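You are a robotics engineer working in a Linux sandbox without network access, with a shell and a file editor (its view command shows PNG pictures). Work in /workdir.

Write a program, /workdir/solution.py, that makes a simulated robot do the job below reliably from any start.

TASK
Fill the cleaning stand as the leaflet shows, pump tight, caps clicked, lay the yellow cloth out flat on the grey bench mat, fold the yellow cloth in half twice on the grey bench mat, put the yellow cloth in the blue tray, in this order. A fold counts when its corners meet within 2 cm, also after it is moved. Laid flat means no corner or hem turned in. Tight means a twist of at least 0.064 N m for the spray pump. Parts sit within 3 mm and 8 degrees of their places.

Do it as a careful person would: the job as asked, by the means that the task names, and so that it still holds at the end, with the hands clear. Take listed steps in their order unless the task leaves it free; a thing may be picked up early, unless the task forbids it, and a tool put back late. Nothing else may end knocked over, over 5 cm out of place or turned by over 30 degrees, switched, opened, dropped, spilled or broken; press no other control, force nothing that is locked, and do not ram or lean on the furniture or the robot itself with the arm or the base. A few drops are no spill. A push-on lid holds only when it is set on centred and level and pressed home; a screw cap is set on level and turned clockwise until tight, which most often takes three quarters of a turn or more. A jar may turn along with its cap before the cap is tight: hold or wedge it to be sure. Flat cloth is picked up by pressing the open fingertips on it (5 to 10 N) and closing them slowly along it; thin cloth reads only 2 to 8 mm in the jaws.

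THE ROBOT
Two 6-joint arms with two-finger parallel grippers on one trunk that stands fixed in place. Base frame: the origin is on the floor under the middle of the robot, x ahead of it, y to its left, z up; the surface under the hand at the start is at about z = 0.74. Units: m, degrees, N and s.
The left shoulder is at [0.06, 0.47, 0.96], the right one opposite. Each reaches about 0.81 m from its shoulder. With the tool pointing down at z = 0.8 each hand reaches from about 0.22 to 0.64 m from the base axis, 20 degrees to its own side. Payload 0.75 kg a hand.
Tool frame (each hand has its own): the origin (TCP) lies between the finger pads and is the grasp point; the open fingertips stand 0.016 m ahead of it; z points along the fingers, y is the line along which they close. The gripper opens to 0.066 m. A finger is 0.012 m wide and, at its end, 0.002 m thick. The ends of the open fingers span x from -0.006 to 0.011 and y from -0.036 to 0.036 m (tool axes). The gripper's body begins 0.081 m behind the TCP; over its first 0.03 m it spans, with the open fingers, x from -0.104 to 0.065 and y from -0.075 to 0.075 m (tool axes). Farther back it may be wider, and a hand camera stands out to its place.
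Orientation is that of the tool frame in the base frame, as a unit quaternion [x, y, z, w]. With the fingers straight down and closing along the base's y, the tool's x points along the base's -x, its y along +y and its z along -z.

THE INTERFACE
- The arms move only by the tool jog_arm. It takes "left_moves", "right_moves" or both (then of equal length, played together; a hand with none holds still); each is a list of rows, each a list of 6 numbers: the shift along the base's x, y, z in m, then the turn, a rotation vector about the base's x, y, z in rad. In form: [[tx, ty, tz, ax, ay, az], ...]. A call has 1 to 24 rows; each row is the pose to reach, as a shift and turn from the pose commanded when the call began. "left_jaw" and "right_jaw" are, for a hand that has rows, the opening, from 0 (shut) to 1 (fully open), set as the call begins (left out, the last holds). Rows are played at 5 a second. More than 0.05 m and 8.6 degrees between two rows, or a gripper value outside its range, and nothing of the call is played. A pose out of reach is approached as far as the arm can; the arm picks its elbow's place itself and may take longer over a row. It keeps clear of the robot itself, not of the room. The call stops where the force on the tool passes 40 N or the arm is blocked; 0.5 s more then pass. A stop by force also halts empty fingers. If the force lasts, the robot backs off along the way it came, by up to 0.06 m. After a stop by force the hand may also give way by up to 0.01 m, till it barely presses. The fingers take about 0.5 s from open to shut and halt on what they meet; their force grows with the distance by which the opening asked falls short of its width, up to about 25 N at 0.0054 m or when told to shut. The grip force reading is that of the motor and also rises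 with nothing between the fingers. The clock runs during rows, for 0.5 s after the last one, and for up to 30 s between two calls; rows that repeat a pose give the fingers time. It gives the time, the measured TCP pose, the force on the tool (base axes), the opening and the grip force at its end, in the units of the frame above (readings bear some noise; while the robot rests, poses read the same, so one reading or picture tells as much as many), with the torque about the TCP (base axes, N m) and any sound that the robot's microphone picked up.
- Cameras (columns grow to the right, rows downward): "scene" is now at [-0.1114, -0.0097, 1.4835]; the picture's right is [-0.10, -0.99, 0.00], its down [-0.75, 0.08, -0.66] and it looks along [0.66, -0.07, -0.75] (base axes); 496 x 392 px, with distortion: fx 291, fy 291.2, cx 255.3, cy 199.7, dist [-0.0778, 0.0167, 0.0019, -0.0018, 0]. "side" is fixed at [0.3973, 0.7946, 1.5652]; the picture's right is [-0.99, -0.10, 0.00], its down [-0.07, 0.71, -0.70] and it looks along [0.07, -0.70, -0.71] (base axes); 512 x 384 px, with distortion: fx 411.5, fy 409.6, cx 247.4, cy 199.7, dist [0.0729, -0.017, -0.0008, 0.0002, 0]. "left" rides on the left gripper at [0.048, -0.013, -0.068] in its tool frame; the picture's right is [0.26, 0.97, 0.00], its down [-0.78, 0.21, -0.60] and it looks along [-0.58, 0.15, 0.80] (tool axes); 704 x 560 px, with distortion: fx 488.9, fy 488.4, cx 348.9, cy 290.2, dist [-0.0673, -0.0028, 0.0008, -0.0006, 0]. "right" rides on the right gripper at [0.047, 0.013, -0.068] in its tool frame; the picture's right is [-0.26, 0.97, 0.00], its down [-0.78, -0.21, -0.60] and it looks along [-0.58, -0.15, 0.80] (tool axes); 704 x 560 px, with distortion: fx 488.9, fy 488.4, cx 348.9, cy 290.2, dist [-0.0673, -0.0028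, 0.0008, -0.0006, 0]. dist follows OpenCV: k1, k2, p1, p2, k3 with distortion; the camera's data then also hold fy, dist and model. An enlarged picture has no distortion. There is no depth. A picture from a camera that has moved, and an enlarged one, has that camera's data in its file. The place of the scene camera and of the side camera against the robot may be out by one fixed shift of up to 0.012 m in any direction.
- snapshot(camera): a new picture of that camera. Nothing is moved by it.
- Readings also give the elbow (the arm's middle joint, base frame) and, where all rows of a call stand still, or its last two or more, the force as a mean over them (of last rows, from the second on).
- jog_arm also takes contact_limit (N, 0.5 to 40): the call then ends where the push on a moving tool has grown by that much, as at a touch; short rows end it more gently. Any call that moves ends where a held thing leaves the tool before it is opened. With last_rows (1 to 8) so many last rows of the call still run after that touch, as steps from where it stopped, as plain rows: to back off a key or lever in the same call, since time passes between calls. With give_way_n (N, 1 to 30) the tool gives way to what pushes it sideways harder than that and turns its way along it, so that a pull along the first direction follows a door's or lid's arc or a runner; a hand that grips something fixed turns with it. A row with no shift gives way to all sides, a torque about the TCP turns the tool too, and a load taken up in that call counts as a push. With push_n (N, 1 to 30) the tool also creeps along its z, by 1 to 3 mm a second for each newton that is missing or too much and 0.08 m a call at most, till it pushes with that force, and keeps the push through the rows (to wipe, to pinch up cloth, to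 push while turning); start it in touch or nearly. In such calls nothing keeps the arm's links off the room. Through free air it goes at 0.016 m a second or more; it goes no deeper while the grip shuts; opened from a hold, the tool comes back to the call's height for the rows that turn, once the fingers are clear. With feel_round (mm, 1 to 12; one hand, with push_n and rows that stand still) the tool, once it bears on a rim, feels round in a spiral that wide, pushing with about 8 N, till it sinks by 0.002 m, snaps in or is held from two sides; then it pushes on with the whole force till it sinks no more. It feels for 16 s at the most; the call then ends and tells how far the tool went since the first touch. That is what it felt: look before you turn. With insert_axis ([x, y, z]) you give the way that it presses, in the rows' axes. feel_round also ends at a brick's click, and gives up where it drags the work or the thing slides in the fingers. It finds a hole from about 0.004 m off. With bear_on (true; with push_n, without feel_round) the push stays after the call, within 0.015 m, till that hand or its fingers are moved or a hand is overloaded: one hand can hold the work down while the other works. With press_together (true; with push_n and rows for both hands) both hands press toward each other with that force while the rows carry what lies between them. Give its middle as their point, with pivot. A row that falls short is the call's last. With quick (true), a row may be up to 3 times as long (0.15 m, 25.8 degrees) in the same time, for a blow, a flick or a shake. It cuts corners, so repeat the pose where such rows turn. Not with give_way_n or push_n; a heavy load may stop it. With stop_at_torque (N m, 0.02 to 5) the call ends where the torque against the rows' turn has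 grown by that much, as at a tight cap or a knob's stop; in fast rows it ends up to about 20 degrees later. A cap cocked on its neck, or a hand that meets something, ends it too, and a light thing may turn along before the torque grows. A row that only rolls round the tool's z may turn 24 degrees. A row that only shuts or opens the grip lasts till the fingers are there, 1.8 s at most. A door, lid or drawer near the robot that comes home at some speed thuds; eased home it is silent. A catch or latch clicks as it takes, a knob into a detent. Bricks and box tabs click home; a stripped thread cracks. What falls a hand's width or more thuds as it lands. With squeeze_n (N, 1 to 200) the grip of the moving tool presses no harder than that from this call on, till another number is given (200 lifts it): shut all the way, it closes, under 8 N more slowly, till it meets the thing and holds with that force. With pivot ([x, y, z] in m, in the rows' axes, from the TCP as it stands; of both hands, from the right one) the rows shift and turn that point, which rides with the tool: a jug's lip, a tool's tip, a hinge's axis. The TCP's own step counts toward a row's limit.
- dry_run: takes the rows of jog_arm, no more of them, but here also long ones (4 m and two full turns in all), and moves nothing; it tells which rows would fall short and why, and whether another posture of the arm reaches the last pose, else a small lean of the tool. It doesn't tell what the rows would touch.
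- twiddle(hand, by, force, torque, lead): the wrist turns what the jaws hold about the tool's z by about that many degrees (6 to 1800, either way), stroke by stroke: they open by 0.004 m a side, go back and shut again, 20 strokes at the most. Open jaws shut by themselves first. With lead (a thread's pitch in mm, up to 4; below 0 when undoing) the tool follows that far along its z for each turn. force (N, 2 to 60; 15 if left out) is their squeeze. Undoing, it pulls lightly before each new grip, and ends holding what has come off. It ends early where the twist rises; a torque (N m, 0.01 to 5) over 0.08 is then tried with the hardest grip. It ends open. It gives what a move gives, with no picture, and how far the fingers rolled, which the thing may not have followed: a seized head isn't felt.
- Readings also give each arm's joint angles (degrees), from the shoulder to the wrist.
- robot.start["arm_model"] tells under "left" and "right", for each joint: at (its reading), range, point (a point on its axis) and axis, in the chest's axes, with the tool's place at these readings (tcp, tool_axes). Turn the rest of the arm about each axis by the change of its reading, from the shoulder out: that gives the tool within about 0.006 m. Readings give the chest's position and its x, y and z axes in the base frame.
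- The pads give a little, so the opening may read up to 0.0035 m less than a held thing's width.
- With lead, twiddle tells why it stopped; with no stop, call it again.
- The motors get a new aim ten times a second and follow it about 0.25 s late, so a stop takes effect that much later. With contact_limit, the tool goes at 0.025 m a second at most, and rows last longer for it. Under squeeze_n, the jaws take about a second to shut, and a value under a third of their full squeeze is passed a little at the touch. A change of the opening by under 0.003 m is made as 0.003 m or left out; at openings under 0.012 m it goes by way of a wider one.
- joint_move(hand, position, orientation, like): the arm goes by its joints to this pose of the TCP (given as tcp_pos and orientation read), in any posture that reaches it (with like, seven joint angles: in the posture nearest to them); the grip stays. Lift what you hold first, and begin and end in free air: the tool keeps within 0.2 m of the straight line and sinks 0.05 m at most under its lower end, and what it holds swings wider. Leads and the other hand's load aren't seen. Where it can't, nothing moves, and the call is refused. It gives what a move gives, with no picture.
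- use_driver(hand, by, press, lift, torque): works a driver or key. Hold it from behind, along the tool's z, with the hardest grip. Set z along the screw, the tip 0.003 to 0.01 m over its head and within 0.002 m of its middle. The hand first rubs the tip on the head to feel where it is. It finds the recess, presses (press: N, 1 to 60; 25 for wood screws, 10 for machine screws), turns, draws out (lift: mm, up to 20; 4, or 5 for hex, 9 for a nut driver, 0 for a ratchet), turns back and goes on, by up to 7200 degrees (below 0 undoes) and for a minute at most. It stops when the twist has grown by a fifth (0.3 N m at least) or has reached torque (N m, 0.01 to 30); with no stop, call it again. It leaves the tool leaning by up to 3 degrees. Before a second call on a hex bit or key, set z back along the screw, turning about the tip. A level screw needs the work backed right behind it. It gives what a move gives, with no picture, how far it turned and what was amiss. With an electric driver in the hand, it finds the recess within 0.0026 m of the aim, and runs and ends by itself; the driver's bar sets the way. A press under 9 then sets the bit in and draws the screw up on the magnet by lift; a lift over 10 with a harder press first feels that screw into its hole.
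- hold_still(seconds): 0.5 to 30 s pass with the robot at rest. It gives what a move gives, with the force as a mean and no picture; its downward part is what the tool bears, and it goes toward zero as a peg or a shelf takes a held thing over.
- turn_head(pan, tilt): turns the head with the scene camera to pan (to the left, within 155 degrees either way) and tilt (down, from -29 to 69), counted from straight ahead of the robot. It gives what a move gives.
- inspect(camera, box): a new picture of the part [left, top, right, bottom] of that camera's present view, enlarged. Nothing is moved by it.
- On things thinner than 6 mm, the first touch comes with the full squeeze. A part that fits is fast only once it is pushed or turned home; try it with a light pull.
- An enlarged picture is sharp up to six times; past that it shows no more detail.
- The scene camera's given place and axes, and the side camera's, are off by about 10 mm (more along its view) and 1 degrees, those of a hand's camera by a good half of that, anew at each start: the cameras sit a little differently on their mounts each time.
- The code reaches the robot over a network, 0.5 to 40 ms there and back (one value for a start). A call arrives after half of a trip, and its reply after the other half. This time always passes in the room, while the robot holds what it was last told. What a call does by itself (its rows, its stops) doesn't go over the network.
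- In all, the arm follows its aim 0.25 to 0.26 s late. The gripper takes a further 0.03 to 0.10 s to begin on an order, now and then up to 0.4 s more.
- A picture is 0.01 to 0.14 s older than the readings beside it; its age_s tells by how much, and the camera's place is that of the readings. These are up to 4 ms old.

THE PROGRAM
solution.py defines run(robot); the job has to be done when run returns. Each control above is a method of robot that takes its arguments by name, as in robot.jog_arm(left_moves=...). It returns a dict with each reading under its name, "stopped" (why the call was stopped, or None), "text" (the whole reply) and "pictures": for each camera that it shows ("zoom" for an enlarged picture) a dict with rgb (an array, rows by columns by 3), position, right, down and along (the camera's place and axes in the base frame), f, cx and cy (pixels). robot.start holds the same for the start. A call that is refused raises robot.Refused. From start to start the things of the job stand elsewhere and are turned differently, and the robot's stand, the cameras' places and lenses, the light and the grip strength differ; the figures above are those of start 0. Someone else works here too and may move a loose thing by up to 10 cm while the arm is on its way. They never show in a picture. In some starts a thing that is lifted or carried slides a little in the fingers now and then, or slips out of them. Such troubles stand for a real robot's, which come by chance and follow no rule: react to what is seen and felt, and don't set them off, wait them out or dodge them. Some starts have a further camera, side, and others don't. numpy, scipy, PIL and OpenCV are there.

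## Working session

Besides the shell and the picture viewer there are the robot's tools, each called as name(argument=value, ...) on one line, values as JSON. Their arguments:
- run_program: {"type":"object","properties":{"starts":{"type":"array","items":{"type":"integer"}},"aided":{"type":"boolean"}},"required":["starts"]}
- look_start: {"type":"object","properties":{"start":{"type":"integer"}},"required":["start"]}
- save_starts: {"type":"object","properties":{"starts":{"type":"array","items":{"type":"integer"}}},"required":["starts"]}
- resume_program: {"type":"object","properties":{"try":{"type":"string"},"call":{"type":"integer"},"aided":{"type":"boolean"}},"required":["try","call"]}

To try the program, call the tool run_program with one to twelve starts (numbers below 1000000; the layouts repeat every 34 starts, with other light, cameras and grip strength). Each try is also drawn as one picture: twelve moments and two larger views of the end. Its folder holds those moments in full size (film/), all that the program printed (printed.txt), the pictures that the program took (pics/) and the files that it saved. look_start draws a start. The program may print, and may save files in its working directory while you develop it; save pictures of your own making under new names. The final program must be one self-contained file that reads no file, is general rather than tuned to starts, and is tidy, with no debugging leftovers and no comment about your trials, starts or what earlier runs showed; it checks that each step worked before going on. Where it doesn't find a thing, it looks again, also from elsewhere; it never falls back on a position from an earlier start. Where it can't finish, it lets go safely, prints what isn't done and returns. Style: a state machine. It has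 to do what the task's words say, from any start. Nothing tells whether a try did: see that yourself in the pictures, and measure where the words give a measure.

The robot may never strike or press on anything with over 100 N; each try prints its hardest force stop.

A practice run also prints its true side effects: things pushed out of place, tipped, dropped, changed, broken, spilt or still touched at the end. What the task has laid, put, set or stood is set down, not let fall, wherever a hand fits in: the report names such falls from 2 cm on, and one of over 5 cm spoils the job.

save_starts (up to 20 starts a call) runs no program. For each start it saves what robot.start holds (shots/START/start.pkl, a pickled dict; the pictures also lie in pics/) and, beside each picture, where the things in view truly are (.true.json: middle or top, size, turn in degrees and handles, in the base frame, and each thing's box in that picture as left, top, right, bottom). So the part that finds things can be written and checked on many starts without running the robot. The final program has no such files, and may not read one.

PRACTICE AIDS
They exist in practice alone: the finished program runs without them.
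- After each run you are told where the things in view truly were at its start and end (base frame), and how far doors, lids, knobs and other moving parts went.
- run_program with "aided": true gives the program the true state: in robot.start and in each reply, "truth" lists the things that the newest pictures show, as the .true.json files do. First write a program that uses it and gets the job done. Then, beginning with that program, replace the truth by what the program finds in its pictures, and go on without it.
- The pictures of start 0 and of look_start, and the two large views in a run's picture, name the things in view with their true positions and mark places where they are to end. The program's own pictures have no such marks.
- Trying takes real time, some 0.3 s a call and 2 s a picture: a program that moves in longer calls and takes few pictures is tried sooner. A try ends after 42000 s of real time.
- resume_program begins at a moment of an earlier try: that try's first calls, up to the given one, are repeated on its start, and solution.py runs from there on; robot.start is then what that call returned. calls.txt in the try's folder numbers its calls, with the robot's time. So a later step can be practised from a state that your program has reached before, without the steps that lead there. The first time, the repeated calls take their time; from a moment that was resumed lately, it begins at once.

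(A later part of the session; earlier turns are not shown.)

View /tmp/m.png

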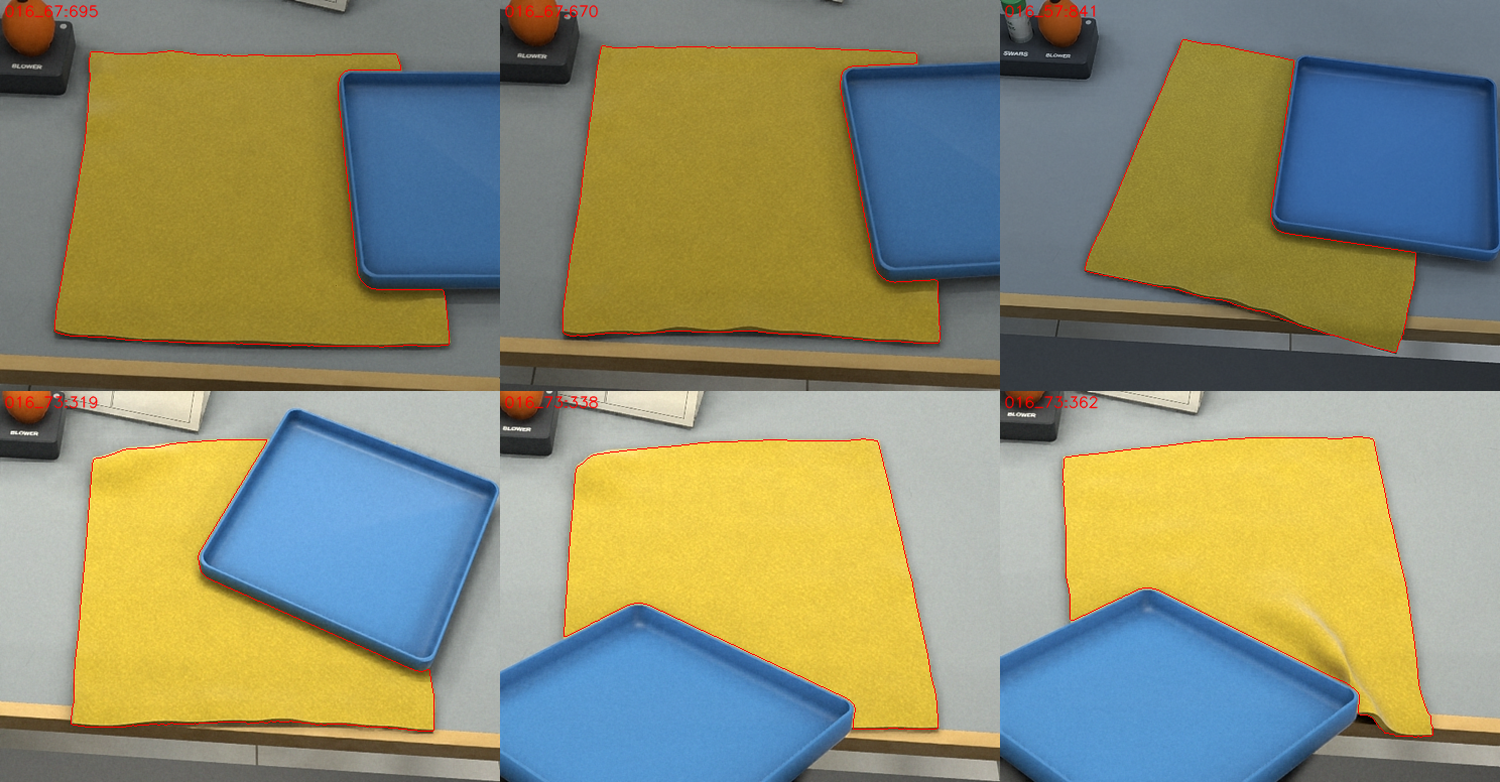

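```bash
cd /workdir/dev; cp /tmp/a.py t_a.py; python3 t_a.py
```

```text
100 inspect 0 None None [549. 302. 837.] [ 0.02 -0.02 -1.  ] w 0.0217 F None [0.551, 0.306, 0.787] 4 [0.552, 0.306, 0.805] -169.0 []
101 jog_arm 5 None None [546. 303. 837.] [ 0.   -0.04 -1.  ] w 0.0217 F [4.4, 0.6, -7.5] [0.55, 0.306, 0.787] 3 [0.551, 0.305, 0.805] 151.0 []
102 inspect 0 None None [546. 303. 837.] [ 0.   -0.04 -1.  ] w 0.0217 F None [0.55, 0.306, 0.787] 3 [0.551, 0.305, 0.805] 151.0 []
103 jog_arm 2 None None [545. 303. 838.] [-0.   -0.04 -1.  ] w 0.0217 F [11.3, 0.9, -6.8] [0.55, 0.305, 0.788] 3 [0.55, 0.304, 0.806] 135.0 []
104 inspect 0 None None [545. 303. 838.] [-0.   -0.04 -1.  ] w 0.0217 F None [0.55, 0.305, 0.788] 3 [0.55, 0.304, 0.806] 135.0 []
105 jog_arm 1 None None [544. 306. 839.] [-0. -0. -1.] w 0.0213 F [16.2, -6.2, -4.8] [0.549, 0.307, 0.789] 1 [0.55, 0.307, 0.806] 133.0 []
106 jog_arm 1 0.5515151515151515 None [544. 307. 840.] [-0.  0. -1.] w 0.0362 F [16.1, -4.2, -4.0] [0.549, 0.304, 0.79] 5 [0.549, 0.302, 0.807] 132.0 []
107 jog_arm 5 None None [561. 306. 899.] [ 0.  0. -1.] w 0.0363 F [-0.9, -0.6, -6.5] [0.548, 0.383, 0.78] 103 [0.54, 0.398, 0.776] -156.0 []
108 snapshot 0 None None [561. 306. 899.] [ 0.  0. -1.] w 0.0363 F None [0.55, 0.387, 0.773] 97 [0.541, 0.402, 0.771] -153.0 []
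109 inspect 0 None None [561. 306. 899.] [ 0.  0. -1.] w 0.0363 F None [0.559, 0.399, 0.766] 97 [0.548, 0.413, 0.764] -156.0 []
110 jog_arm 2 0.7318181818181817 None [562. 305. 902.] [ 0.  0. -1.] w 0.0483 F [-0.7, 0.0, -6.0] [0.592, 0.426, 0.757] 90 [0.579, 0.438, 0.756] 43.0 []
111 jog_arm 9 None None [554. 321. 961.] [ 0.  0. -1.] w 0.0483 F [21.4, -6.6, 2.5] [0.592, 0.426, 0.757] 90 [0.579, 0.438, 0.756] 43.0 []
112 joint_move 0 None None [555. 321. 964.] [ 0.01  0.   -1.  ] w 0.0483 F [-1.3, -0.5, -7.3] [0.592, 0.426, 0.757] 90 [0.579, 0.438, 0.756] 43.0 []
113 jog_arm 24 None None [ 234.  549. 1047.] [ 0. -0. -1.] w 0.0483 F [8.5, 3.3, 3.3] [0.592, 0.426, 0.757] 90 [0.579, 0.438, 0.756] 43.0 []
114 jog_arm 2 None None [ 220.  560. 1050.] [ 0.  0. -1.] w 0.0483 F [7.7, 3.8, 3.0] [0.592, 0.426, 0.757] 90 [0.579, 0.438, 0.756] 43.0 []
115 inspect 0 None None [ 220.  560. 1050.] [ 0.  0. -1.] w 0.0483 F None [0.592, 0.426, 0.757] 90 [0.579, 0.438, 0.756] 43.0 []
```

View /tmp/m.png

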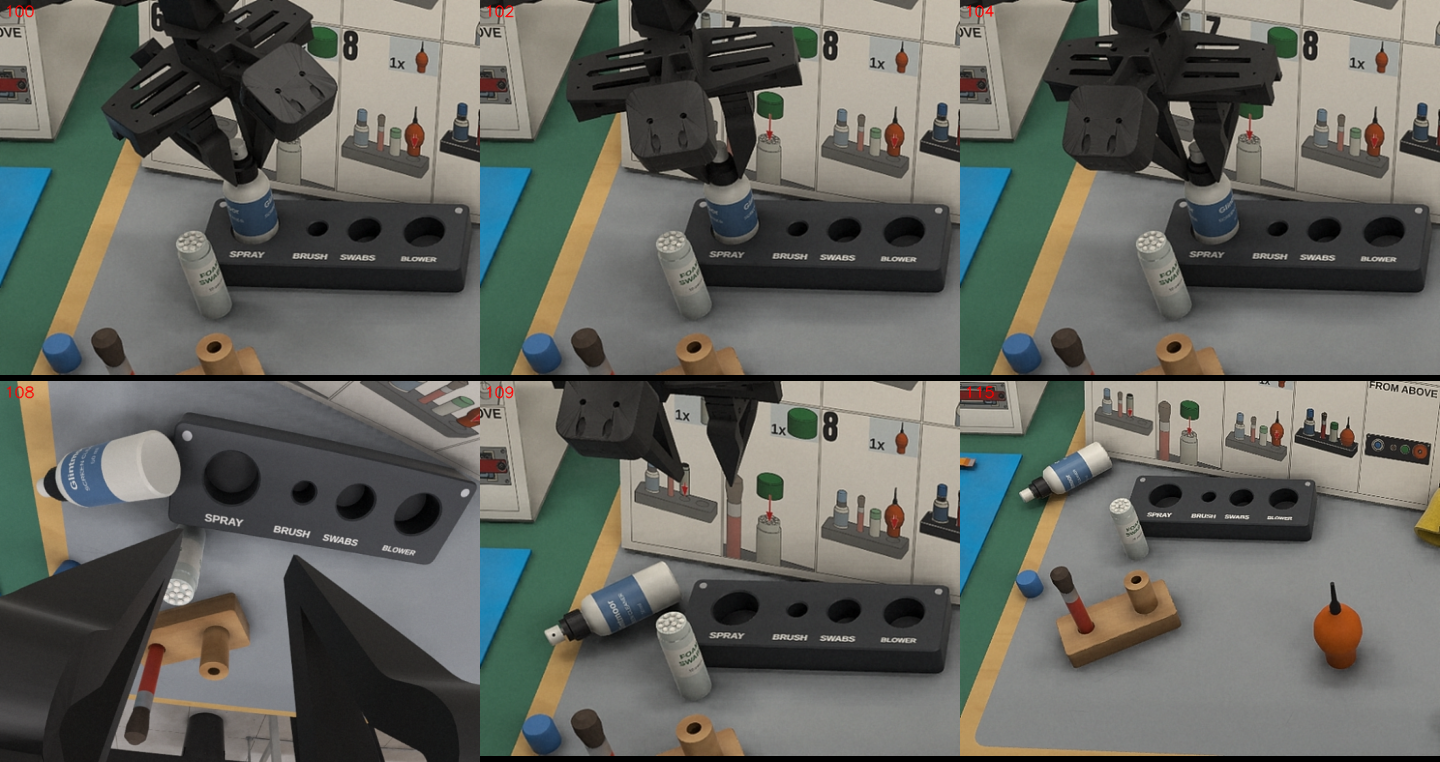

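```bash
cd /workdir; sed -n 100,110p runs/017_start141/calls.txt | cut -c1-260; cat dev/harness.py; cat dev/e_common.py; cd dev; python3 - <<'E'
from harness import read_log
L=read_log('/workdir/runs/017_start141')
for n in (105,106,107): print(n,L[n][1]['args'],L[n][1]['text'][:700])
E
```

```text
100 123.7 s inspect
101 125.2 s jog_arm
102 125.2 s inspect
103 126.2 s jog_arm
104 126.2 s inspect
105 127.4 s jog_arm
106 128.3 s jog_arm
107 129.9 s jog_arm
108 129.9 s snapshot
109 129.9 s inspect
110 131.3 s jog_arm
"""Dev wrapper: logs calls and notes; used as solution.py's helper."""
import pickle,time,re,os,sys,traceback
import numpy as np
np.set_printoptions(precision=2,suppress=True,linewidth=220)
class Tap:
    def __init__(s,robot):
        s.r=robot; s.Refused=robot.Refused; s.start=robot.start; s.n=0; s.t=0; s.f=open('log.pkl','wb'); s.txt=open('notes.txt','w'); s.truth={}; s.t0=time.time(); s.npic=0; s.tag=''
        s.keep('start',{},robot.start)
    def keep(s,name,k,r):
        for t in r.get('truth',[]): s.truth[t['name']]=t
        s.t=r.get('t',s.t); s.last=r
        e={a:b for a,b in r.items() if a!='pictures'}; e['pics']={c:{a:b for a,b in p.items() if a!='rgb'} for c,p in r['pictures'].items()}; e['n']=s.n; e['args']=k
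        if name!='start':
            import cv2
            for c,p in r['pictures'].items():
                os.makedirs('img',exist_ok=True); cv2.imwrite('img/%04d.png'%s.n,p['rgb'][...,::-1],[cv2.IMWRITE_PNG_COMPRESSION,1])
        pickle.dump((name,e),s.f); s.f.flush()
        extra=[l for l in r.get('text','').split('\n') if not re.match(r"(t:|left[_ ]|right[_ ]|chest |head pan|taken|[\d.]+ times|truth)",l) and l.strip()]
        if name!='start' and (extra or r.get('stopped')): s.note('  <',name,r.get('stopped') or '','|',' / '.join(extra)[:300])
    def __getattr__(s,name):
        def f(**k):
            try: r=getattr(s.r,name)(**k)
            except s.Refused as e: s.note('  < REFUSED',name,e); raise
            s.n+=1; s.keep(name,k,r); return r
        return f
    def note(s,*w): print('[%d %.0fs]'%(s.n,s.t),*w,file=s.txt,flush=True)
    def end(s): s.note('END wall %.0f cpu %.0f'%(time.time()-s.t0,time.process_time()))
def read_log(run):
    f=open(run+'/log.pkl','rb'); L=[]
    while True:
        try: L.append(pickle.load(f))
        except Exception: return L
import os
S=int(os.getcwd().split('start')[-1])
def rep(c,h,tag='',goal=None):
    a=c.arms[h]; m=(goal or a.pose).offset_to(a.pose)
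    note(tag,'p',a.pose.p*1e3,'err',m[:3]*1e3,m[3:]/DEG,'lag',(a.aim-a.q)/DEG,'F',TAP.last.get(h+'_contact_force'),'T',TAP.last.get(h+'_wrist_torque'),'w',a.width)
def begin(robot):
    c=Cell(robot); b=Bench(c)
    for h in HANDS: c.anchor(h,PARKED[h])
    b.survey(); v=c.calibration.values
    note('cal',v[:6]/DEG,v[6:9]/MM,v[12:18]/DEG,v[18:21]/MM,v[24:27]/MM,v[27:]/DEG)
    pickle.dump(v,open('cal.pkl','wb')); save(b)
    for n,t in b.things.items():
        if n in robot.truth and n in PARTS: note('found',n,(t.point(t.shape.height/2)-robot.truth[n]['centre'])*1e3)
    note('missing',set(PARTS)-set(b.things))
    return c,b
def save(b):
    os.makedirs('state',exist_ok=True)
    pickle.dump(dict(things={n:(t.pose.p,t.pose.R) for n,t in b.things.items()},mounted=b.mounted,mat=b.mat,heap=b.heap,cal=b.cell.calibration.values),open('state/%04d.pkl'%TAP.n,'wb'))
def shape_of(n): return PARTS[n].shape if n in PARTS else FIXTURES[n][0] if n in FIXTURES else POST if n=='post' else LEAFLET
def restore(b,f):
    d=pickle.load(open(f,'rb')); b.things={n:Thing(shape_of(n),Pose(*v)) for n,v in d['things'].items()}; b.mounted=d['mounted']; b.mat=d['mat']; b.heap=d['heap']
    if b.cell: b.cell.calibration.values[:]=d['cal']
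def tru(n):
    t=TAP.truth.get(n); return t and (t['centre'],t['tilt'],t['yaw'],t['foot_top_z'])
105 {'left_moves': [[0.000684017353991595, 0.010192660177857582, -0.0006600202438072911, 0.05198053978690792, -0.004744890276117412, -0.01940465160236739]]} t: 127.4
left_tcp_pos: [0.5456, 0.3066, 0.8368]
left_orientation: [0.999, -0.043, -0.001, 0.016]
left_contact_force: [16.2, -6.2, -4.8]
left_wrist_torque: [-0.06, 0.25, 0.05]
left_grip_width: 0.0213
left_grasp_force: 14.4
left_joint angles: [17.9, 39.1, 0.0, 74.2, 1.9, 66.2, -167.8]
left_elbow: [0.2841, 0.3978, 1.1552]
right_tcp_pos: [0.2414, -0.522, 1.0513]
right_orientation: [-0.001, 1.0, -0.003, -0.003]
right_contact_force: [0.0, -0.1, -0.3]
right_wrist_torque: [-0.03, 0.0, 0.0]
right_grip_width: 0.066
right_grasp_force: 0.0
right_joint angles: [-15.6, -32.4, 0.0, 121.3, -0.4, 91.3, -15.8]
right_elbow: [-0.0469, -0.4402, 1.245]
left joints allow a turn about the tool's z of: [0.0, -340.0]
106 {'squeeze_n': 200, 'left_moves': [[0.0, 0.0, 0.0, 0.0, 0.0, 0.0]], 'left_jaw': 0.5515151515151515} t: 128.3
left_tcp_pos: [0.545, 0.3078, 0.8372]
left_orientation: [0.999, -0.043, -0.001, 0.012]
left_contact_force: [16.1, -4.2, -4.0]
left_mean force: [12.33, -3.5, -5.11]
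left_wrist_torque: [0.03, 0.32, 0.03]
left_grip_width: 0.0362
left_grasp_force: 0.0
left_joint angles: [18.0, 39.0, 0.0, 74.3, 1.5, 66.5, -167.6]
left_elbow: [0.284, 0.3979, 1.1559]
right_tcp_pos: [0.2414, -0.522, 1.0513]
right_orientation: [-0.001, 1.0, -0.003, -0.003]
right_contact_force: [-0.2, 0.1, -0.1]
right_mean force: [-0.22, -0.12, -0.13]
right_wrist_torque: [-0.02, 0.02, 0.0]
right_grip_width: 0.066
right_grasp_force: 0.0
right_joint angles: [-15.6, -32.4, 0.0, 121.3, -0.4, 91.3, -15.8]
right_elbow: [-0.0469, -0
107 {'left_moves': [[0.0038676779138064887, -0.0003258844894732382, 0.0115108338581692, 0.00031385458684985037, -0.0043832663597062295, -0.0005377157886640022], [0.0061173770718555565, -0.00041286384207134263, 0.020757458311496668, 5.6398620914553935e-06, -0.004525602611943082, -3.587223861382892e-05], [0.01191924223302021, 0.0011585689864859194, 0.04232688112115812, -0.000294740005558997, -0.00517917086540297, -0.0024298201423050463], [0.015792412369955433, 0.00015891727226857721, 0.05957516850587563, -0.0007341217301668903, -0.005488558898658218, -0.003233305266412515], [0.01668512101836417, -0.0003119235158261513, 0.0638860585894725, -0.0008633244698153241, -0.005542178941249542, -0.0032326606037813405]]} t: 129.9
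left_tcp_pos: [0.5627, 0.306, 0.8972]
left_orientation: [0.999, -0.048, 0.0, 0.013]
left_contact_force: [-0.9, -0.6, -6.5]
left_wrist_torque: [0.0, -0.28, 0.04]
left_grip_width: 0.0363
left_grasp_force: 0.0
left_joint angles: [17.5, 38.6, 0.0, 63.1, 1.5, 78.0, -168.3]
left_elbow: [0.283, 0.4, 1.1568]
right_tcp_pos: [0.2414, -0.522, 1.0513]
right_orientation: [-0.001, 1.0, -0.003, -0.003]
right_contact_force: [-0.6, 0.1, 0.5]
right_wrist_torque: [0.04, -0.02, -0.01]
right_grip_width: 0.066
right_grasp_force: 0.0
right_joint angles: [-15.6, -32.4, 0.0, 121.3, -0.4, 91.3, -15.8]
right_elbow: [-0.0469, -0.4402, 1.245]
left joints allow a turn about the tool's z of: [0.0, -340.0]
chest p
```

```bash
cd /workdir/dev; cat > e11.py <<'E'
exec(open('/workdir/dev/e_common.py').read())
def exp(r):
    def show(tag): note(tag,tru('spray bottle'),tru('spray pump'),r.last.get('left_contact_force'),r.last.get('left_grip_width'))
    r.inspect(camera='scene',box=[100,60,260,186]); show('start')
    for k in range(3):
        r.hold_still(seconds=0.5); show('still')
    r.inspect(camera='scene',box=[100,60,260,186])
    rows=np.array([[0.0038676779138064887, -0.0003258844894732382, 0.0115108338581692, 0.00031385458684985037, -0.0043832663597062295, -0.0005377157886640022], [0.0061173770718555565, -0.00041286384207134263, 0.020757458311496668, 5.6398620914553935e-06, -0.004525602611943082, -3.587223861382892e-05], [0.01191924223302021, 0.0011585689864859194, 0.04232688112115812, -0.000294740005558997, -0.00517917086540297, -0.0024298201423050463], [0.015792412369955433, 0.00015891727226857721, 0.05957516850587563, -0.0007341217301668903, -0.005488558898658218, -0.003233305266412515]])
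    for d in np.diff(np.r_[np.zeros((1,6)),rows],axis=0):
        r.jog_arm(left_moves=[d.tolist()]); show('up')
    r.inspect(camera='scene',box=[100,60,260,186])
E
python3 mk.py e11.py
```

```text
(no output)
```

resume_program(try="017_start141", call=106, aided=true)

```text
start 141: the program ran to its end; ended at 134 s after 10 calls; force stops 0; side effects: none; picture: runs/018_start141/film.png
truly, at the start (base frame, m): spray bottle middle [0.492, 0.138, 0.781], turned -24.0 degrees; swab tube middle [0.49, 0.33, 0.778], turned -118.0 degrees; dust blower middle [0.366, 0.1, 0.799], turned 122.0 degrees; dust brush middle [0.375, 0.348, 0.799], turned -60.0 degrees; spray pump middle [0.369, 0.214, 0.753], turned -164.0 degrees; blue cap middle [0.436, 0.428, 0.751], turned -172.0 degrees; green cap middle [0.289, -0.018, 0.748], turned 124.0 degrees; yellow cloth middle [0.54, -0.092, 0.759], its own corners [[0.506, 0.004, 0.743], [0.565, -0.082, 0.743], [0.663, -0.159, 0.743], [0.508, -0.087, 0.76]], 31% lying open; care tray top [0.445, -0.332, 0.744], turned -90.0 degrees; drilled block middle [0.39, 0.322, 0.772], turned -60.0 degrees; blue tray middle [0.445, -0.332, 0.751], turned -90.0 degrees; leaflet middle [0.687, 0.2, 0.873], turned -101.0 degrees
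truly, at the end (base frame, m): spray bottle middle [0.588, 0.45, 0.757], turned -133.0 degrees; swab tube middle [0.49, 0.33, 0.778], turned -118.0 degrees; dust blower middle [0.366, 0.1, 0.799], turned 122.0 degrees; dust brush middle [0.375, 0.348, 0.799], turned -60.0 degrees; spray pump middle [0.575, 0.462, 0.757], turned 47.0 degrees; blue cap middle [0.436, 0.428, 0.751], turned -172.0 degrees; green cap middle [0.289, -0.018, 0.748], turned 124.0 degrees; yellow cloth middle [0.54, -0.092, 0.759], its own corners [[0.506, 0.004, 0.743], [0.565, -0.082, 0.743], [0.663, -0.159, 0.743], [0.508, -0.087, 0.76]], 31% lying open; care tray top [0.445, -0.332, 0.744], turned -90.0 degrees; leaflet middle [0.687, 0.2, 0.873], turned -101.0 degrees; drilled block middle [0.39, 0.322, 0.772], turned -60.0 degrees; ribbon cable middle [0.607, 0.595, 0.751], turned -90.0 degrees; glass back middle [0.45, 0.595, 0.753], turned -90.0 degrees; large parts board middle [0.463, 0.595, 0.746], turned -90.0 degrees; phone battery middle [0.545, 0.645, 0.754], turned -90.0 degrees; phone frame middle [0.345, 0.595, 0.756], turned -90.0 degrees
```

```bash
cd /workdir; cat runs/018_start141/notes.txt | cut -c1-200; cd dev; python3 mont.py /tmp/m.png 3 500 ../runs/018_start141/img/*.png
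```

```text
[1 128s] start ([0.549, 0.304, 0.79], 5, -90.0, [0.747, 0.832]) ([0.549, 0.302, 0.807], 5, 132.0, [0.762, 0.852]) None None
[2 129s] still ([0.549, 0.304, 0.79], 5, -90.0, [0.747, 0.832]) ([0.549, 0.302, 0.808], 5, 132.0, [0.762, 0.853]) [14.0, -4.5, -4.5] 0.0362
[3 130s] still ([0.549, 0.304, 0.79], 5, -90.0, [0.748, 0.832]) ([0.549, 0.302, 0.808], 5, 132.0, [0.763, 0.853]) [14.6, -3.7, -4.8] 0.0362
[4 131s] still ([0.549, 0.304, 0.79], 5, -90.0, [0.748, 0.833]) ([0.549, 0.302, 0.808], 5, 132.0, [0.763, 0.853]) [14.2, -3.0, -4.8] 0.0362
[6 132s] up ([0.55, 0.303, 0.798], 5, -90.0, [0.756, 0.841]) ([0.551, 0.302, 0.816], 5, 132.0, [0.771, 0.861]) [-0.7, 0.8, -7.7] 0.0362
[7 133s] up ([0.551, 0.303, 0.807], 6, -90.0, [0.763, 0.85]) ([0.552, 0.301, 0.824], 6, 132.0, [0.779, 0.869]) [-0.3, 1.0, -8.4] 0.0362
[8 134s] up ([0.542, 0.324, 0.796], 47, -106.0, [0.751, 0.841]) ([0.537, 0.336, 0.808], 47, 132.0, [0.768, 0.848]) [-0.1, 0.0, -5.8] 0.0363
[9 134s] up ([0.586, 0.447, 0.757], 90, -133.0, [0.733, 0.781]) ([0.573, 0.459, 0.757], 90, 47.0, [0.745, 0.769]) [-1.8, 0.6, -7.4] 0.0363
[10 134s] END wall 21 cpu 1
```

View /tmp/m.png

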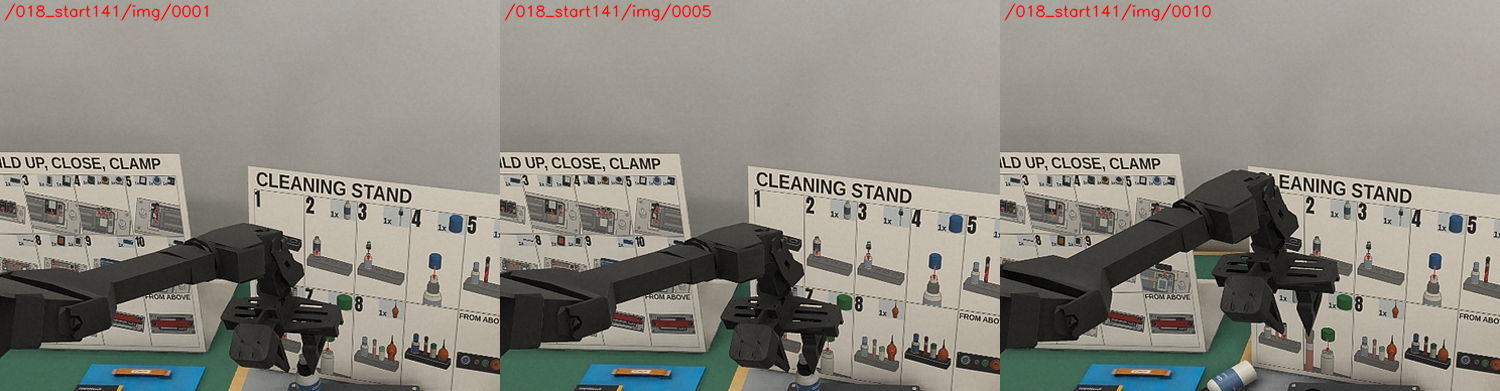

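```bash
cd /workdir/dev; cat > e11.py <<'E'
exec(open('/workdir/dev/e_common.py').read())
def exp(r):
    def show(tag): note(tag,tru('spray bottle'),tru('spray pump'),r.last.get('left_contact_force'),r.last.get('left_grip_width'),r.last.get('left_tcp_pos'))
    r.inspect(camera='scene',box=[130,150,230,230]); show('start')
    r.snapshot(camera='left')
    for w in (0.040,0.044,0.048,0.054):
        r.jog_arm(left_moves=[[0]*6],left_jaw=w/0.066); show('open')
    r.snapshot(camera='left')
    r.inspect(camera='scene',box=[130,150,230,230])
    for k in range(3):
        r.jog_arm(left_moves=[[0.003,0,0.01,0,0,0]]); show('up')
E
python3 mk.py e11.py
```

```text
(no output)
```

resume_program(try="017_start141", call=106, aided=true)

```text
start 141: the program ran to its end; ended at 134 s after 11 calls; force stops 0; side effects: none; picture: runs/019_start141/film.png
truly, at the start (base frame, m): spray bottle middle [0.492, 0.138, 0.781], turned -24.0 degrees; swab tube middle [0.49, 0.33, 0.778], turned -118.0 degrees; dust blower middle [0.366, 0.1, 0.799], turned 122.0 degrees; dust brush middle [0.375, 0.348, 0.799], turned -60.0 degrees; spray pump middle [0.369, 0.214, 0.753], turned -164.0 degrees; blue cap middle [0.436, 0.428, 0.751], turned -172.0 degrees; green cap middle [0.289, -0.018, 0.748], turned 124.0 degrees; yellow cloth middle [0.54, -0.092, 0.759], its own corners [[0.506, 0.004, 0.743], [0.565, -0.082, 0.743], [0.663, -0.159, 0.743], [0.508, -0.087, 0.76]], 31% lying open; care tray top [0.445, -0.332, 0.744], turned -90.0 degrees; drilled block middle [0.39, 0.322, 0.772], turned -60.0 degrees; blue tray middle [0.445, -0.332, 0.751], turned -90.0 degrees; leaflet middle [0.687, 0.2, 0.873], turned -101.0 degrees
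truly, at the end (base frame, m): spray bottle middle [0.549, 0.307, 0.786], turned -90.0 degrees; swab tube middle [0.49, 0.33, 0.778], turned -118.0 degrees; dust blower middle [0.366, 0.1, 0.799], turned 122.0 degrees; dust brush middle [0.375, 0.348, 0.799], turned -60.0 degrees; spray pump middle [0.549, 0.307, 0.804], turned 132.0 degrees; blue cap middle [0.436, 0.428, 0.751], turned -172.0 degrees; green cap middle [0.289, -0.018, 0.748], turned 124.0 degrees; yellow cloth middle [0.54, -0.092, 0.759], its own corners [[0.506, 0.004, 0.743], [0.565, -0.082, 0.743], [0.663, -0.159, 0.743], [0.508, -0.087, 0.76]], 31% lying open; care tray top [0.445, -0.332, 0.744], turned -90.0 degrees; leaflet middle [0.687, 0.2, 0.873], turned -101.0 degrees; drilled block middle [0.39, 0.322, 0.772], turned -60.0 degrees; ribbon cable middle [0.607, 0.595, 0.751], turned -90.0 degrees; glass back middle [0.45, 0.595, 0.753], turned -90.0 degrees; large parts board middle [0.463, 0.595, 0.746], turned -90.0 degrees; phone battery middle [0.545, 0.645, 0.754], turned -90.0 degrees; phone frame middle [0.345, 0.595, 0.756], turned -90.0 degrees
```

```bash
cd /workdir; cat runs/019_start141/notes.txt | cut -c1-200; cd dev; python3 mont.py /tmp/m.png 4 400 ../runs/019_start141/img/*.png
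```

```text
[1 128s] start ([0.549, 0.304, 0.79], 5, -90.0, [0.747, 0.832]) ([0.549, 0.302, 0.807], 5, 132.0, [0.762, 0.852]) None None None
[3 130s] open ([0.549, 0.303, 0.79], 6, -90.0, [0.747, 0.833]) ([0.549, 0.301, 0.808], 6, 132.0, [0.762, 0.853]) [13.6, -4.0, -3.6] 0.0402 [0.5453, 0.3081, 0.8375]
[4 130s] open ([0.549, 0.307, 0.786], 1, -90.0, [0.745, 0.828]) ([0.548, 0.307, 0.804], 1, 132.0, [0.76, 0.848]) [6.1, -2.2, -6.0] 0.0442 [0.5447, 0.3073, 0.8378]
[5 131s] open ([0.549, 0.307, 0.786], 0, -90.0, [0.745, 0.827]) ([0.549, 0.307, 0.804], 0, 132.0, [0.76, 0.848]) [14.4, -3.8, -3.6] 0.0481 [0.5451, 0.3074, 0.8388]
[6 132s] open ([0.549, 0.307, 0.786], 0, -90.0, [0.745, 0.827]) ([0.549, 0.307, 0.804], 0, 132.0, [0.76, 0.848]) [0.3, 1.4, -5.1] 0.0541 [0.5446, 0.3076, 0.8392]
[9 133s] up ([0.549, 0.307, 0.786], 0, -90.0, [0.745, 0.827]) ([0.549, 0.307, 0.804], 0, 132.0, [0.76, 0.848]) [-2.3, 0.8, -6.4] 0.0541 [0.5464, 0.3069, 0.8464]
[10 134s] up ([0.549, 0.307, 0.786], 0, -90.0, [0.745, 0.827]) ([0.549, 0.307, 0.804], 0, 132.0, [0.76, 0.848]) [-2.0, 1.2, -5.9] 0.0541 [0.55, 0.3061, 0.8562]
[11 134s] up ([0.549, 0.307, 0.786], 0, -90.0, [0.745, 0.827]) ([0.549, 0.307, 0.804], 0, 132.0, [0.76, 0.848]) [-2.3, 0.2, -6.0] 0.0541 [0.5532, 0.3053, 0.8663]
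[11 134s] END wall 21 cpu 1
```

View /tmp/m.png

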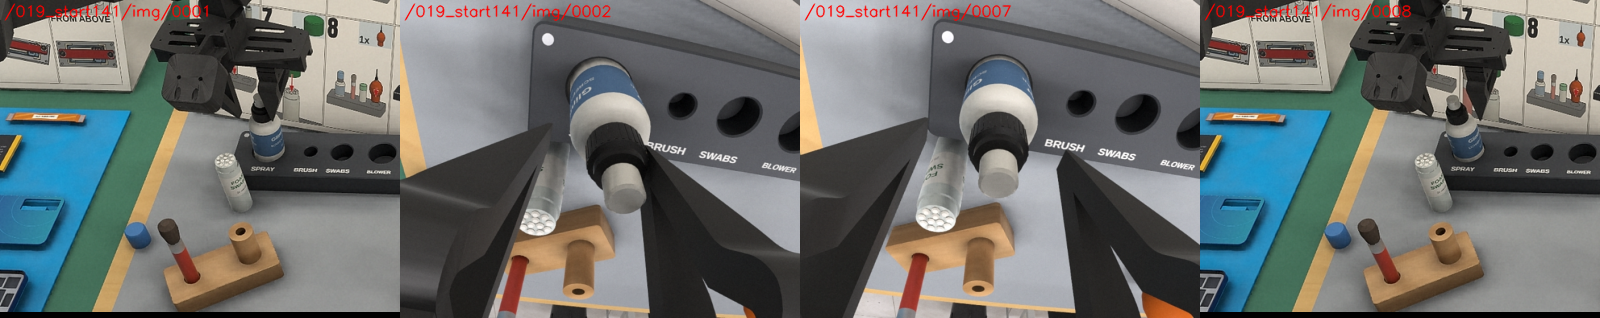

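```bash
cd /workdir; grep -n "dust blower" runs/017_start76/notes.txt | head -3 | cut -c1-100; awk '/STATE fetch dust blower/{f=1} f{print; c++} c>26{exit}' runs/017_start76/notes.txt | cut -c1-200; echo; awk '/STATE fetch dust blower/{f=1} f{print; c++} /judge_cloth/{if(f)exit}' runs/017_start62/notes.txt | grep -v STATE | cut -c1-200
```

```text
194:[239 271s] STATE fetch dust blower
195:[241 274s]   hover dust blower 0.9358288770053476 [ 0.54 -0.98 -0.52]
198:[244 280s] STATE mount dust blower
[239 271s] STATE fetch dust blower
[241 274s]   hover dust blower 0.9358288770053476 [ 0.54 -0.98 -0.52]
[242 276s]   at [-0.68  0.18  1.43]
[243 278s]   width 39.800000000000004 45.193291582274725
[244 280s] STATE mount dust blower
[247 282s]   sight 0.8518518518518519 0.89171974522293 [ 0.3   0.67 -0.06] [-0.67 -0.33 -0.59]
[247 282s]   in hand 0.903954802259887 [-0.07 -0.38  0.15] 0.07332052698229807
[247 282s]   ranged [0.75 0.85] [-0.04  0.2   1.07]
[248 284s]   caught [-1.08 -4.1   0.42]
[249 286s]   in [-2.29 -2.9  -1.85]
[253 289s]   mounted dust blower 0.15354330708661418 [-0.4  -0.47 -1.49] 2.361788690495834
[253 289s] Trouble in mount: the dust blower is not in its place.
[253 289s] STATE recover dust blower
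[261 297s]   on seat dust blower 0.1402439024390244 0.29026738
[261 297s] STATE choose dust blower
[261 297s] STATE fetch dust blower
[261 297s] Trouble in fetch: no grip on the dust blower is within reach.
[261 297s] STATE recover dust blower
[264 297s] STATE choose dust blower
[264 297s] STATE fetch dust blower
[264 297s] Trouble in fetch: no grip on the dust blower is within reach.
[264 297s] STATE recover dust blower
[267 297s] STATE choose dust blower
[267 297s] STATE fetch dust blower
[267 297s] Trouble in fetch: no grip on the dust blower is within reach.
[267 297s] STATE recover dust blower
[270 297s] STATE choose dust blower

[248 309s]   hover dust blower 0.9270833333333334 [-0.26  0.03  0.35]
[249 311s]   at [0.88 0.57 1.32]
[250 314s]   width 39.0 45.193291582274725
[254 320s]   sight 0.8392857142857143 0.9144542772861357 [2.09 0.04 0.29] [-1.7   0.11 -1.4 ]
[254 320s]   in hand 0.8883248730964467 [-1.6   0.28  0.25] 1.3744553242971207
[254 320s]   ranged [0.55 0.83] [-0.37  0.8   1.04]
[255 322s]   caught [ 0.52 -3.49  1.95]
[258 324s]   sight 0.8 0.4266666666666667 [ 3.78 -1.64 -0.1 ] [-0.75  1.49 -0.56]
[258 324s]   in hand 0.5834020618556701 [ 4.74 -1.15 -4.46] 10.082410437320425
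[258 324s]   ranged [0.19 0.82] [-1.2   1.91 -0.9 ]
[259 327s]   caught [-0.27 -1.68  1.36]
[260 329s]   in [ 2.26 -4.57  9.82]
[263 330s]   sight 0.8857142857142857 0.9096385542168675 [ 0.56 -0.23  0.12] [-0.75  0.28 -0.61]
[263 330s]   in hand 0.4253571428571429 [  1.12   1.36 -17.76] 2.6176113036085558
[263 330s]   ranged [0.12 0.62] [ 0.85 -2.31 -3.75]
[263 330s] Trouble in mount: the dust blower needs another grip.
[265 335s]   in hand 0.6597938144329897 [1.54 0.85 1.06] 1.2449536145373923
[277 349s]   hover dust blower 0.9421052631578948 [ 0.45  0.03 -0.36]
[278 350s]   at [0.51 1.17 1.97]
[279 353s]   width 39.0 45.193291582274725
[283 359s]   sight 0.8367346938775511 0.9147058823529411 [ 1.9  -1.32  0.3 ] [-1.62  1.42 -1.28]
[283 359s]   in hand 0.8995215311004785 [-0.27  0.19  0.14] 0.6000593040748337
[283 359s]   ranged [0.85 0.87] [ 0.12 -0.07  0.69]
[284 362s]   caught [-2.08 -2.59 -3.46]
[285 364s]   in [-0.25 -3.47  3.34]
[289 366s]   mounted dust blower 0.48 [ 1.97  3.93 13.73] 12.124033401526683
[289 366s] Trouble in mount: the dust blower does not sit right.
[298 379s]   hover dust blower 0.5612903225806452 [ 1.14 -1.46  2.9 ]
[299 380s]   at [-0.2   0.8  -1.63]
[300 383s]   width 40.0 45.193291582274725
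[304 385s]   sight 0.762589928057554 0.8849557522123894 [ 1.08 -1.11  0.57] [-1.28  1.03 -1.02]
[304 385s]   in hand 0.6031746031746031 [-1.55 -0.68  1.27] 1.5661371360214422
[304 385s]   ranged [0.5  0.76] [-0.13 -0.19 -3.83]
[305 387s]   caught [ 0.32 -0.53  2.11]
[308 388s]   sight 0.75 0.8909090909090909 [ 0.97 -0.78  0.53] [-1.19  0.72 -0.96]
[308 388s]   in hand 0.5947368421052631 [ 0.19 -0.19 -2.28] 0.7818418492453931
[308 388s]   ranged [0.65 0.75] [-0.15  0.07 -2.72]
[309 391s]   caught [1.46 0.16 1.42]
[310 392s]   in [ 4.52 -0.4   6.58]
[313 393s]   sight 0.608433734939759 0.918918918918919 [ 0.92 -0.87 -0.01] [-0.89  0.88 -0.7 ]
[313 393s]   in hand 0.5171698113207547 [-0.81  0.06 -9.42] 2.384615532709807
[313 393s]   ranged [0.66 0.64] [0.02 0.03 0.2 ]
[314 396s]   caught [ 0.34 -1.35  0.91]
[315 397s]   in [ 3.48 -3.83 11.88]
[318 399s]   sight 0.8357142857142857 0.926829268292683 [ 1.07 -0.75  0.27] [-1.13  0.74 -0.9 ]
[318 399s]   in hand 0.72 [  0.52   0.75 -12.62] 3.371398083709969
[318 399s]   ranged [0.73 0.88] [-0.04  0.71 -1.05]
[318 399s] Trouble in mount: the dust blower needs another grip.
[320 400s]   in hand 0.8405797101449275 [1.29 1.06 0.19] 2.3115344349957607
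[333 416s]   hover dust blower 0.21115537848605578 [ -2.73   4.47 -17.94]
[333 416s] Trouble in fetch: the dust blower is not where it was.
[340 422s]   on seat dust blower 0.7011494252873564 0.9573253
[343 427s]   hover dust blower 0.879245283018868 [ 1.29 -2.33  7.06]
[344 429s]   at [1.63 0.07 2.83]
[345 431s]   width 40.0 45.193291582274725
[349 436s]   sight 0.6878612716763006 0.9011627906976745 [ 0.49 -0.41  0.21] [-0.74  0.4  -0.59]
[349 436s]   in hand 0.4221276595744681 [-5.2   0.86  5.04] 5.8240387745597255
[349 436s]   ranged [0.75 0.79] [ 0.32  0.51 -1.01]
[350 438s]   caught [0.7  0.29 1.89]
[353 440s]   sight 0.7849462365591398 0.8899082568807339 [ 0.84 -0.75  0.26] [-1.    0.75 -0.79]
[353 440s]   in hand 0.48351351351351346 [ 1.36  0.52 -1.7 ] 2.0773936141681637
[353 440s]   ranged [0.83 0.85] [ 0.21  0.42 -0.26]
[354 442s]   caught [1.87 1.99 0.77]
[355 444s]   in [4.51 2.57 2.39]
[359 446s]   mounted dust blower 0.7341772151898734 [-4.9  -3.4  18.55] 23.175941960401605
[359 446s] Trouble in mount: the dust blower does not sit right.
[369 463s]   hover dust blower 0.632258064516129 [ 2.49 -0.85  0.6 ]
[370 465s]   at [-0.66  0.81 -0.66]
[371 467s]   width 40.599999999999994 45.193291582274725
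[377 480s]   sight 0.8253968253968254 0.8802395209580839 [ 1.4  -0.74  0.18] [-1.27  0.79 -1.02]
[377 480s]   in hand 0.6829268292682927 [ 1.1  -1.27  4.28] 3.4690806728006565
[377 480s]   ranged [0.46 0.39] [-0.49  1.84  1.11]
[378 482s]   caught [-1.38 -4.07  2.24]
[381 483s]   sight 0.8412698412698413 0.9090909090909091 [ 1.04 -0.43  0.17] [-1.06  0.49 -0.85]
[381 483s]   in hand 0.6120218579234973 [ 2.15 -0.72 -1.38] 3.284573132962999
[381 483s]   ranged [0.36 0.32] [0.11 0.47 2.25]
[382 485s]   caught [-0.76 -3.01  3.77]
[385 486s]   sight 0.8636363636363636 0.8871951219512195 [ 0.92 -0.3   0.39] [-1.1   0.32 -0.9 ]
[385 486s]   in hand 0.6167661691542289 [ 9.14 -0.56  1.18] 11.717771660344972
[385 486s]   ranged [0.77 0.83] [-0.26  0.62 -0.34]
[386 489s]   caught [3.39 1.88 1.58]
[389 490s]   sight 0.8636363636363636 0.8878787878787879 [1.64 0.   0.11] [-1.37  0.09 -1.13]
[389 490s]   in hand 0.6018518518518519 [-2.02 -0.67 -0.29] 2.685132810999835
[389 490s]   ranged [0.62 0.7 ] [0.11 0.34 0.74]
[390 492s]   caught [0.83 0.26 0.54]
[391 493s]   in [ 0.5  -1.55 -0.05]
[395 496s]   mounted dust blower 0.7880597014925373 [-0.85  0.27  1.52] 0.14929844236887937
[395 496s]   TRUE dust blower ([0.548, 0.128, 0.804], 0, 117.0, [0.745, 0.863]) None
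```

```bash
cd /workdir/dev; cat > t_part.py <<'E'
"""t_part.py RUN_start name n0 n1 [pics..]: truth of a part in the tool frame"""
import sys
from dv import *
R=Run(sys.argv[1]); name=sys.argv[2]; n0,n1=int(sys.argv[3]),int(sys.argv[4])
for n in range(n0,n1+1):
    c,e=R.L[n]; a=e['args']
    if c in('snapshot','inspect'): continue
    h='right' if 'right_moves' in a and 'left_moves' not in a else 'left'
    t=R.tool(n,h); T=R.T[n][name]
    print(n,h[0],len(a.get(h+'_moves',[])),e.get('stopped') or '',(t.p*1e3).round(),'z',(t.R[:,2]).round(2),'y',t.R[:,1].round(2),'w %.1f'%(R.w[n][h]*1e3),'F',e.get(h+'_contact_force'),'|',T['centre'],T['tilt'],'loc',(t.local(np.array(T['centre']))*1e3).round())
P=list(map(int,sys.argv[5:]))
if P: cv2.imwrite('/tmp/m.png',mont([cv2.imread(R.dir+'/img/%04d.png'%n) for n in P],min(4,len(P)),380,list(map(str,P))))
E
python3 t_part.py 017_start76 "dust blower" 243 256 246 247 252 253; cp /tmp/m.png /tmp/m1.png;  python3 t_part.py 017_start62 "dust blower" 250 289 253 254 257 258 262 263 288 289
```

```text
243 l 2  [312.  28. 791.] z [ 0. -0. -1.] y [0.87 0.5  0.  ] w 39.8 F [-0.7, 1.4, 3.8] | [0.307, 0.033, 0.799] 0 loc [ 6. -2. -8.]
244 l 3  [313.  29. 822.] z [ 0. -0. -1.] y [0.87 0.5  0.  ] w 39.8 F [-0.6, 0.9, -7.7] | [0.308, 0.033, 0.83] 0 loc [ 6. -2. -8.]
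245 l 11  [504.  79. 844.] z [-0.  0. -1.] y [ 0.99  0.11 -0.  ] w 39.8 F [-19.0, 16.9, -1.2] | [0.501, 0.082, 0.852] 1 loc [ 3. -3. -8.]
248 l 7  [501.  71. 813.] z [ 0.01 -0.01 -1.  ] y [1.   0.1  0.01] w 39.8 F [-10.0, 6.4, 4.0] | [0.498, 0.071, 0.822] 9 loc [ 0. -3. -9.]
249 l 4  [500.  72. 794.] z [ 0.   -0.01 -1.  ] y [1.  0.1 0. ] w 35.7 F [5.3, -8.1, 8.3] | [0.497, 0.062, 0.817] 18 loc [-10.  -4. -23.]
250 l 1  [500.  71. 797.] z [ 0.   -0.01 -1.  ] y [0.99 0.1  0.  ] w 54.3 F [8.8, -7.9, 1.4] | [0.492, 0.053, 0.814] 30 loc [-17. -10. -17.]
251 l 5  [498.  90. 857.] z [-0. -0. -1.] y [ 1.   0.1 -0. ] w 54.3 F [20.1, -18.0, -3.3] | [0.492, 0.053, 0.814] 30 loc [-36. -10.  43.]
254 l 2  [497.  91. 857.] z [-0.01 -0.   -1.  ] y [ 1.    0.1  -0.01] w 66.0 F [13.4, -12.2, -2.9] | [0.492, 0.053, 0.814] 30 loc [-37.  -9.  43.]
255 l 9  [480. 135. 949.] z [-0.  0. -1.] y [ 1.   0.1 -0. ] w 66.0 F [18.7, -15.5, 2.5] | [0.492, 0.053, 0.814] 30 loc [-83.   4. 135.]
256 l 0  [480. 135. 953.] z [-0. -0. -1.] y [ 1.   0.1 -0. ] w 66.0 F [5.1, -4.6, -2.4] | [0.492, 0.053, 0.814] 30 loc [-83.   4. 140.]
250 l 2  [443. 260. 793.] z [ 0.01 -0.   -1.  ] y [0.41 0.91 0.  ] w 39.0 F [1.7, -1.8, 3.3] | [0.448, 0.258, 0.799] 1 loc [-6. -0. -6.]
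251 l 3  [442. 261. 822.] z [ 0.01 -0.   -1.  ] y [0.41 0.91 0.  ] w 39.0 F [-1.9, 1.8, -7.6] | [0.448, 0.258, 0.828] 1 loc [-6. -0. -6.]
252 l 20  [542. 131. 844.] z [-0.    0.01 -1.  ] y [ 0.99  0.11 -0.  ] w 39.0 F [-23.0, 17.3, 0.3] | [0.547, 0.131, 0.85] 1 loc [-1.  5. -6.]
255 l 7  [545. 123. 815.] z [-0.    0.01 -1.  ] y [ 0.99  0.1  -0.  ] w 39.0 F [10.6, -8.9, 7.4] | [0.55, 0.121, 0.823] 9 loc [-3.  5. -8.]
256 l 3  [546. 123. 852.] z [ 0.01 -0.   -1.  ] y [0.99 0.1  0.01] w 38.1 F [-18.3, 12.6, -2.5] | [0.55, 0.121, 0.861] 9 loc [-2.  4. -9.]
259 l 8  [546. 125. 812.] z [ 0.04 -0.16 -0.99] y [0.99 0.11 0.03] w 37.4 F [-10.2, 5.6, 8.5] | [0.552, 0.122, 0.826] 2 loc [ -6.   6. -13.]
260 l 4  [549. 122. 804.] z [ 0.06 -0.16 -0.98] y [0.99 0.11 0.04] w 35.8 F [1.1, -2.0, 15.5] | [0.553, 0.125, 0.825] 5 loc [ -1.   5. -21.]
261 l 5  [547. 125. 831.] z [ 0.05 -0.15 -0.99] y [0.99 0.11 0.03] w 35.5 F [1.5, -2.2, -7.3] | [0.552, 0.128, 0.85] 4 loc [ -1.   6. -19.]
264 l 20  [445. 261. 802.] z [ 0.11 -0.04 -0.99] y [0.4  0.91 0.01] w 34.9 F [2.9, -1.7, 4.3] | [0.447, 0.259, 0.822] 2 loc [ -5.  -0. -19.]
266 l 4  [446. 259. 779.] z [ 0.1  -0.07 -0.99] y [ 0.41  0.91 -0.02] w 34.9 F [-1.8, -0.1, 15.5] | [0.448, 0.258, 0.799] 0 loc [ -5.  -1. -20.]
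267 l 1  [447. 259. 778.] z [ 0.1  -0.07 -0.99] y [ 0.4   0.91 -0.02] w 57.0 F [-5.1, 2.1, 11.1] | [0.448, 0.258, 0.799] 0 loc [ -4.  -1. -20.]
268 l 5  [424. 270. 836.] z [ 0.1  -0.07 -0.99] y [ 0.41  0.91 -0.02] w 57.0 F [11.5, -6.2, -6.2] | [0.448, 0.258, 0.799] 0 loc [-22.  -1.  40.]
270 l 10  [386. 306. 948.] z [ 0.1  -0.07 -0.99] y [ 0.41  0.91 -0.02] w 57.0 F [9.6, -5.8, -1.8] | [0.448, 0.258, 0.799] 0 loc [-58. -15. 157.]
271 l 0  [386. 306. 948.] z [ 0.1  -0.07 -0.99] y [ 0.41  0.91 -0.02] w 57.0 F [8.5, -3.6, -2.9] | [0.448, 0.258, 0.799] 0 loc [-58. -15. 158.]
272 l 9  [ 220.  560. 1051.] z [ 0.    0.01 -1.  ] y [0.   1.   0.01] w 57.0 F [0.3, -1.8, -8.2] | [0.448, 0.258, 0.799] 0 loc [-229. -303.  250.]
276 l 12  [424. 268. 853.] z [ 0.  0. -1.] y [0.41 0.91 0.01] w 65.0 F [-11.3, 7.7, 1.0] | [0.448, 0.258, 0.799] 0 loc [-26.   0.  54.]
278 l 5  [440. 260. 793.] z [-0.  0. -1.] y [0.41 0.91 0.  ] w 65.0 F [-12.3, 5.9, 3.4] | [0.448, 0.258, 0.799] 0 loc [-8.  1. -6.]
279 l 2  [444. 260. 793.] z [ 0.01  0.   -1.  ] y [0.4  0.91 0.01] w 39.0 F [-2.7, 1.9, 2.9] | [0.448, 0.257, 0.799] 1 loc [-5. -1. -6.]
280 l 3  [444. 260. 822.] z [ 0.01  0.   -1.  ] y [0.4  0.92 0.01] w 39.0 F [-2.1, 2.0, -8.6] | [0.448, 0.257, 0.828] 1 loc [-5. -1. -6.]
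281 l 20  [542. 131. 845.] z [-0.    0.01 -1.  ] y [ 0.99  0.11 -0.  ] w 39.0 F [-22.8, 16.6, -0.3] | [0.547, 0.132, 0.851] 1 loc [ 0.  5. -6.]
284 l 7  [542. 123. 811.] z [-0.02 -0.01 -1.  ] y [ 0.99  0.1  -0.02] w 37.4 F [-3.5, 2.1, 3.5] | [0.546, 0.119, 0.822] 9 loc [ -4.   3. -12.]
285 l 3  [544. 122. 801.] z [-0.   -0.01 -1.  ] y [ 1.    0.1  -0.01] w 36.8 F [5.7, -4.7, 8.3] | [0.549, 0.117, 0.816] 10 loc [ -6.   4. -15.]
286 l 1  [544. 123. 799.] z [-0. -0. -1.] y [ 1.   0.1 -0. ] w 53.8 F [-6.5, 3.3, 8.3] | [0.549, 0.117, 0.815] 10 loc [ -6.   4. -16.]
287 l 5  [541. 140. 858.] z [-0.01  0.   -1.  ] y [ 1.    0.1  -0.01] w 53.8 F [26.2, -20.1, -0.4] | [0.548, 0.119, 0.815] 8 loc [-22.   6.  43.]
```

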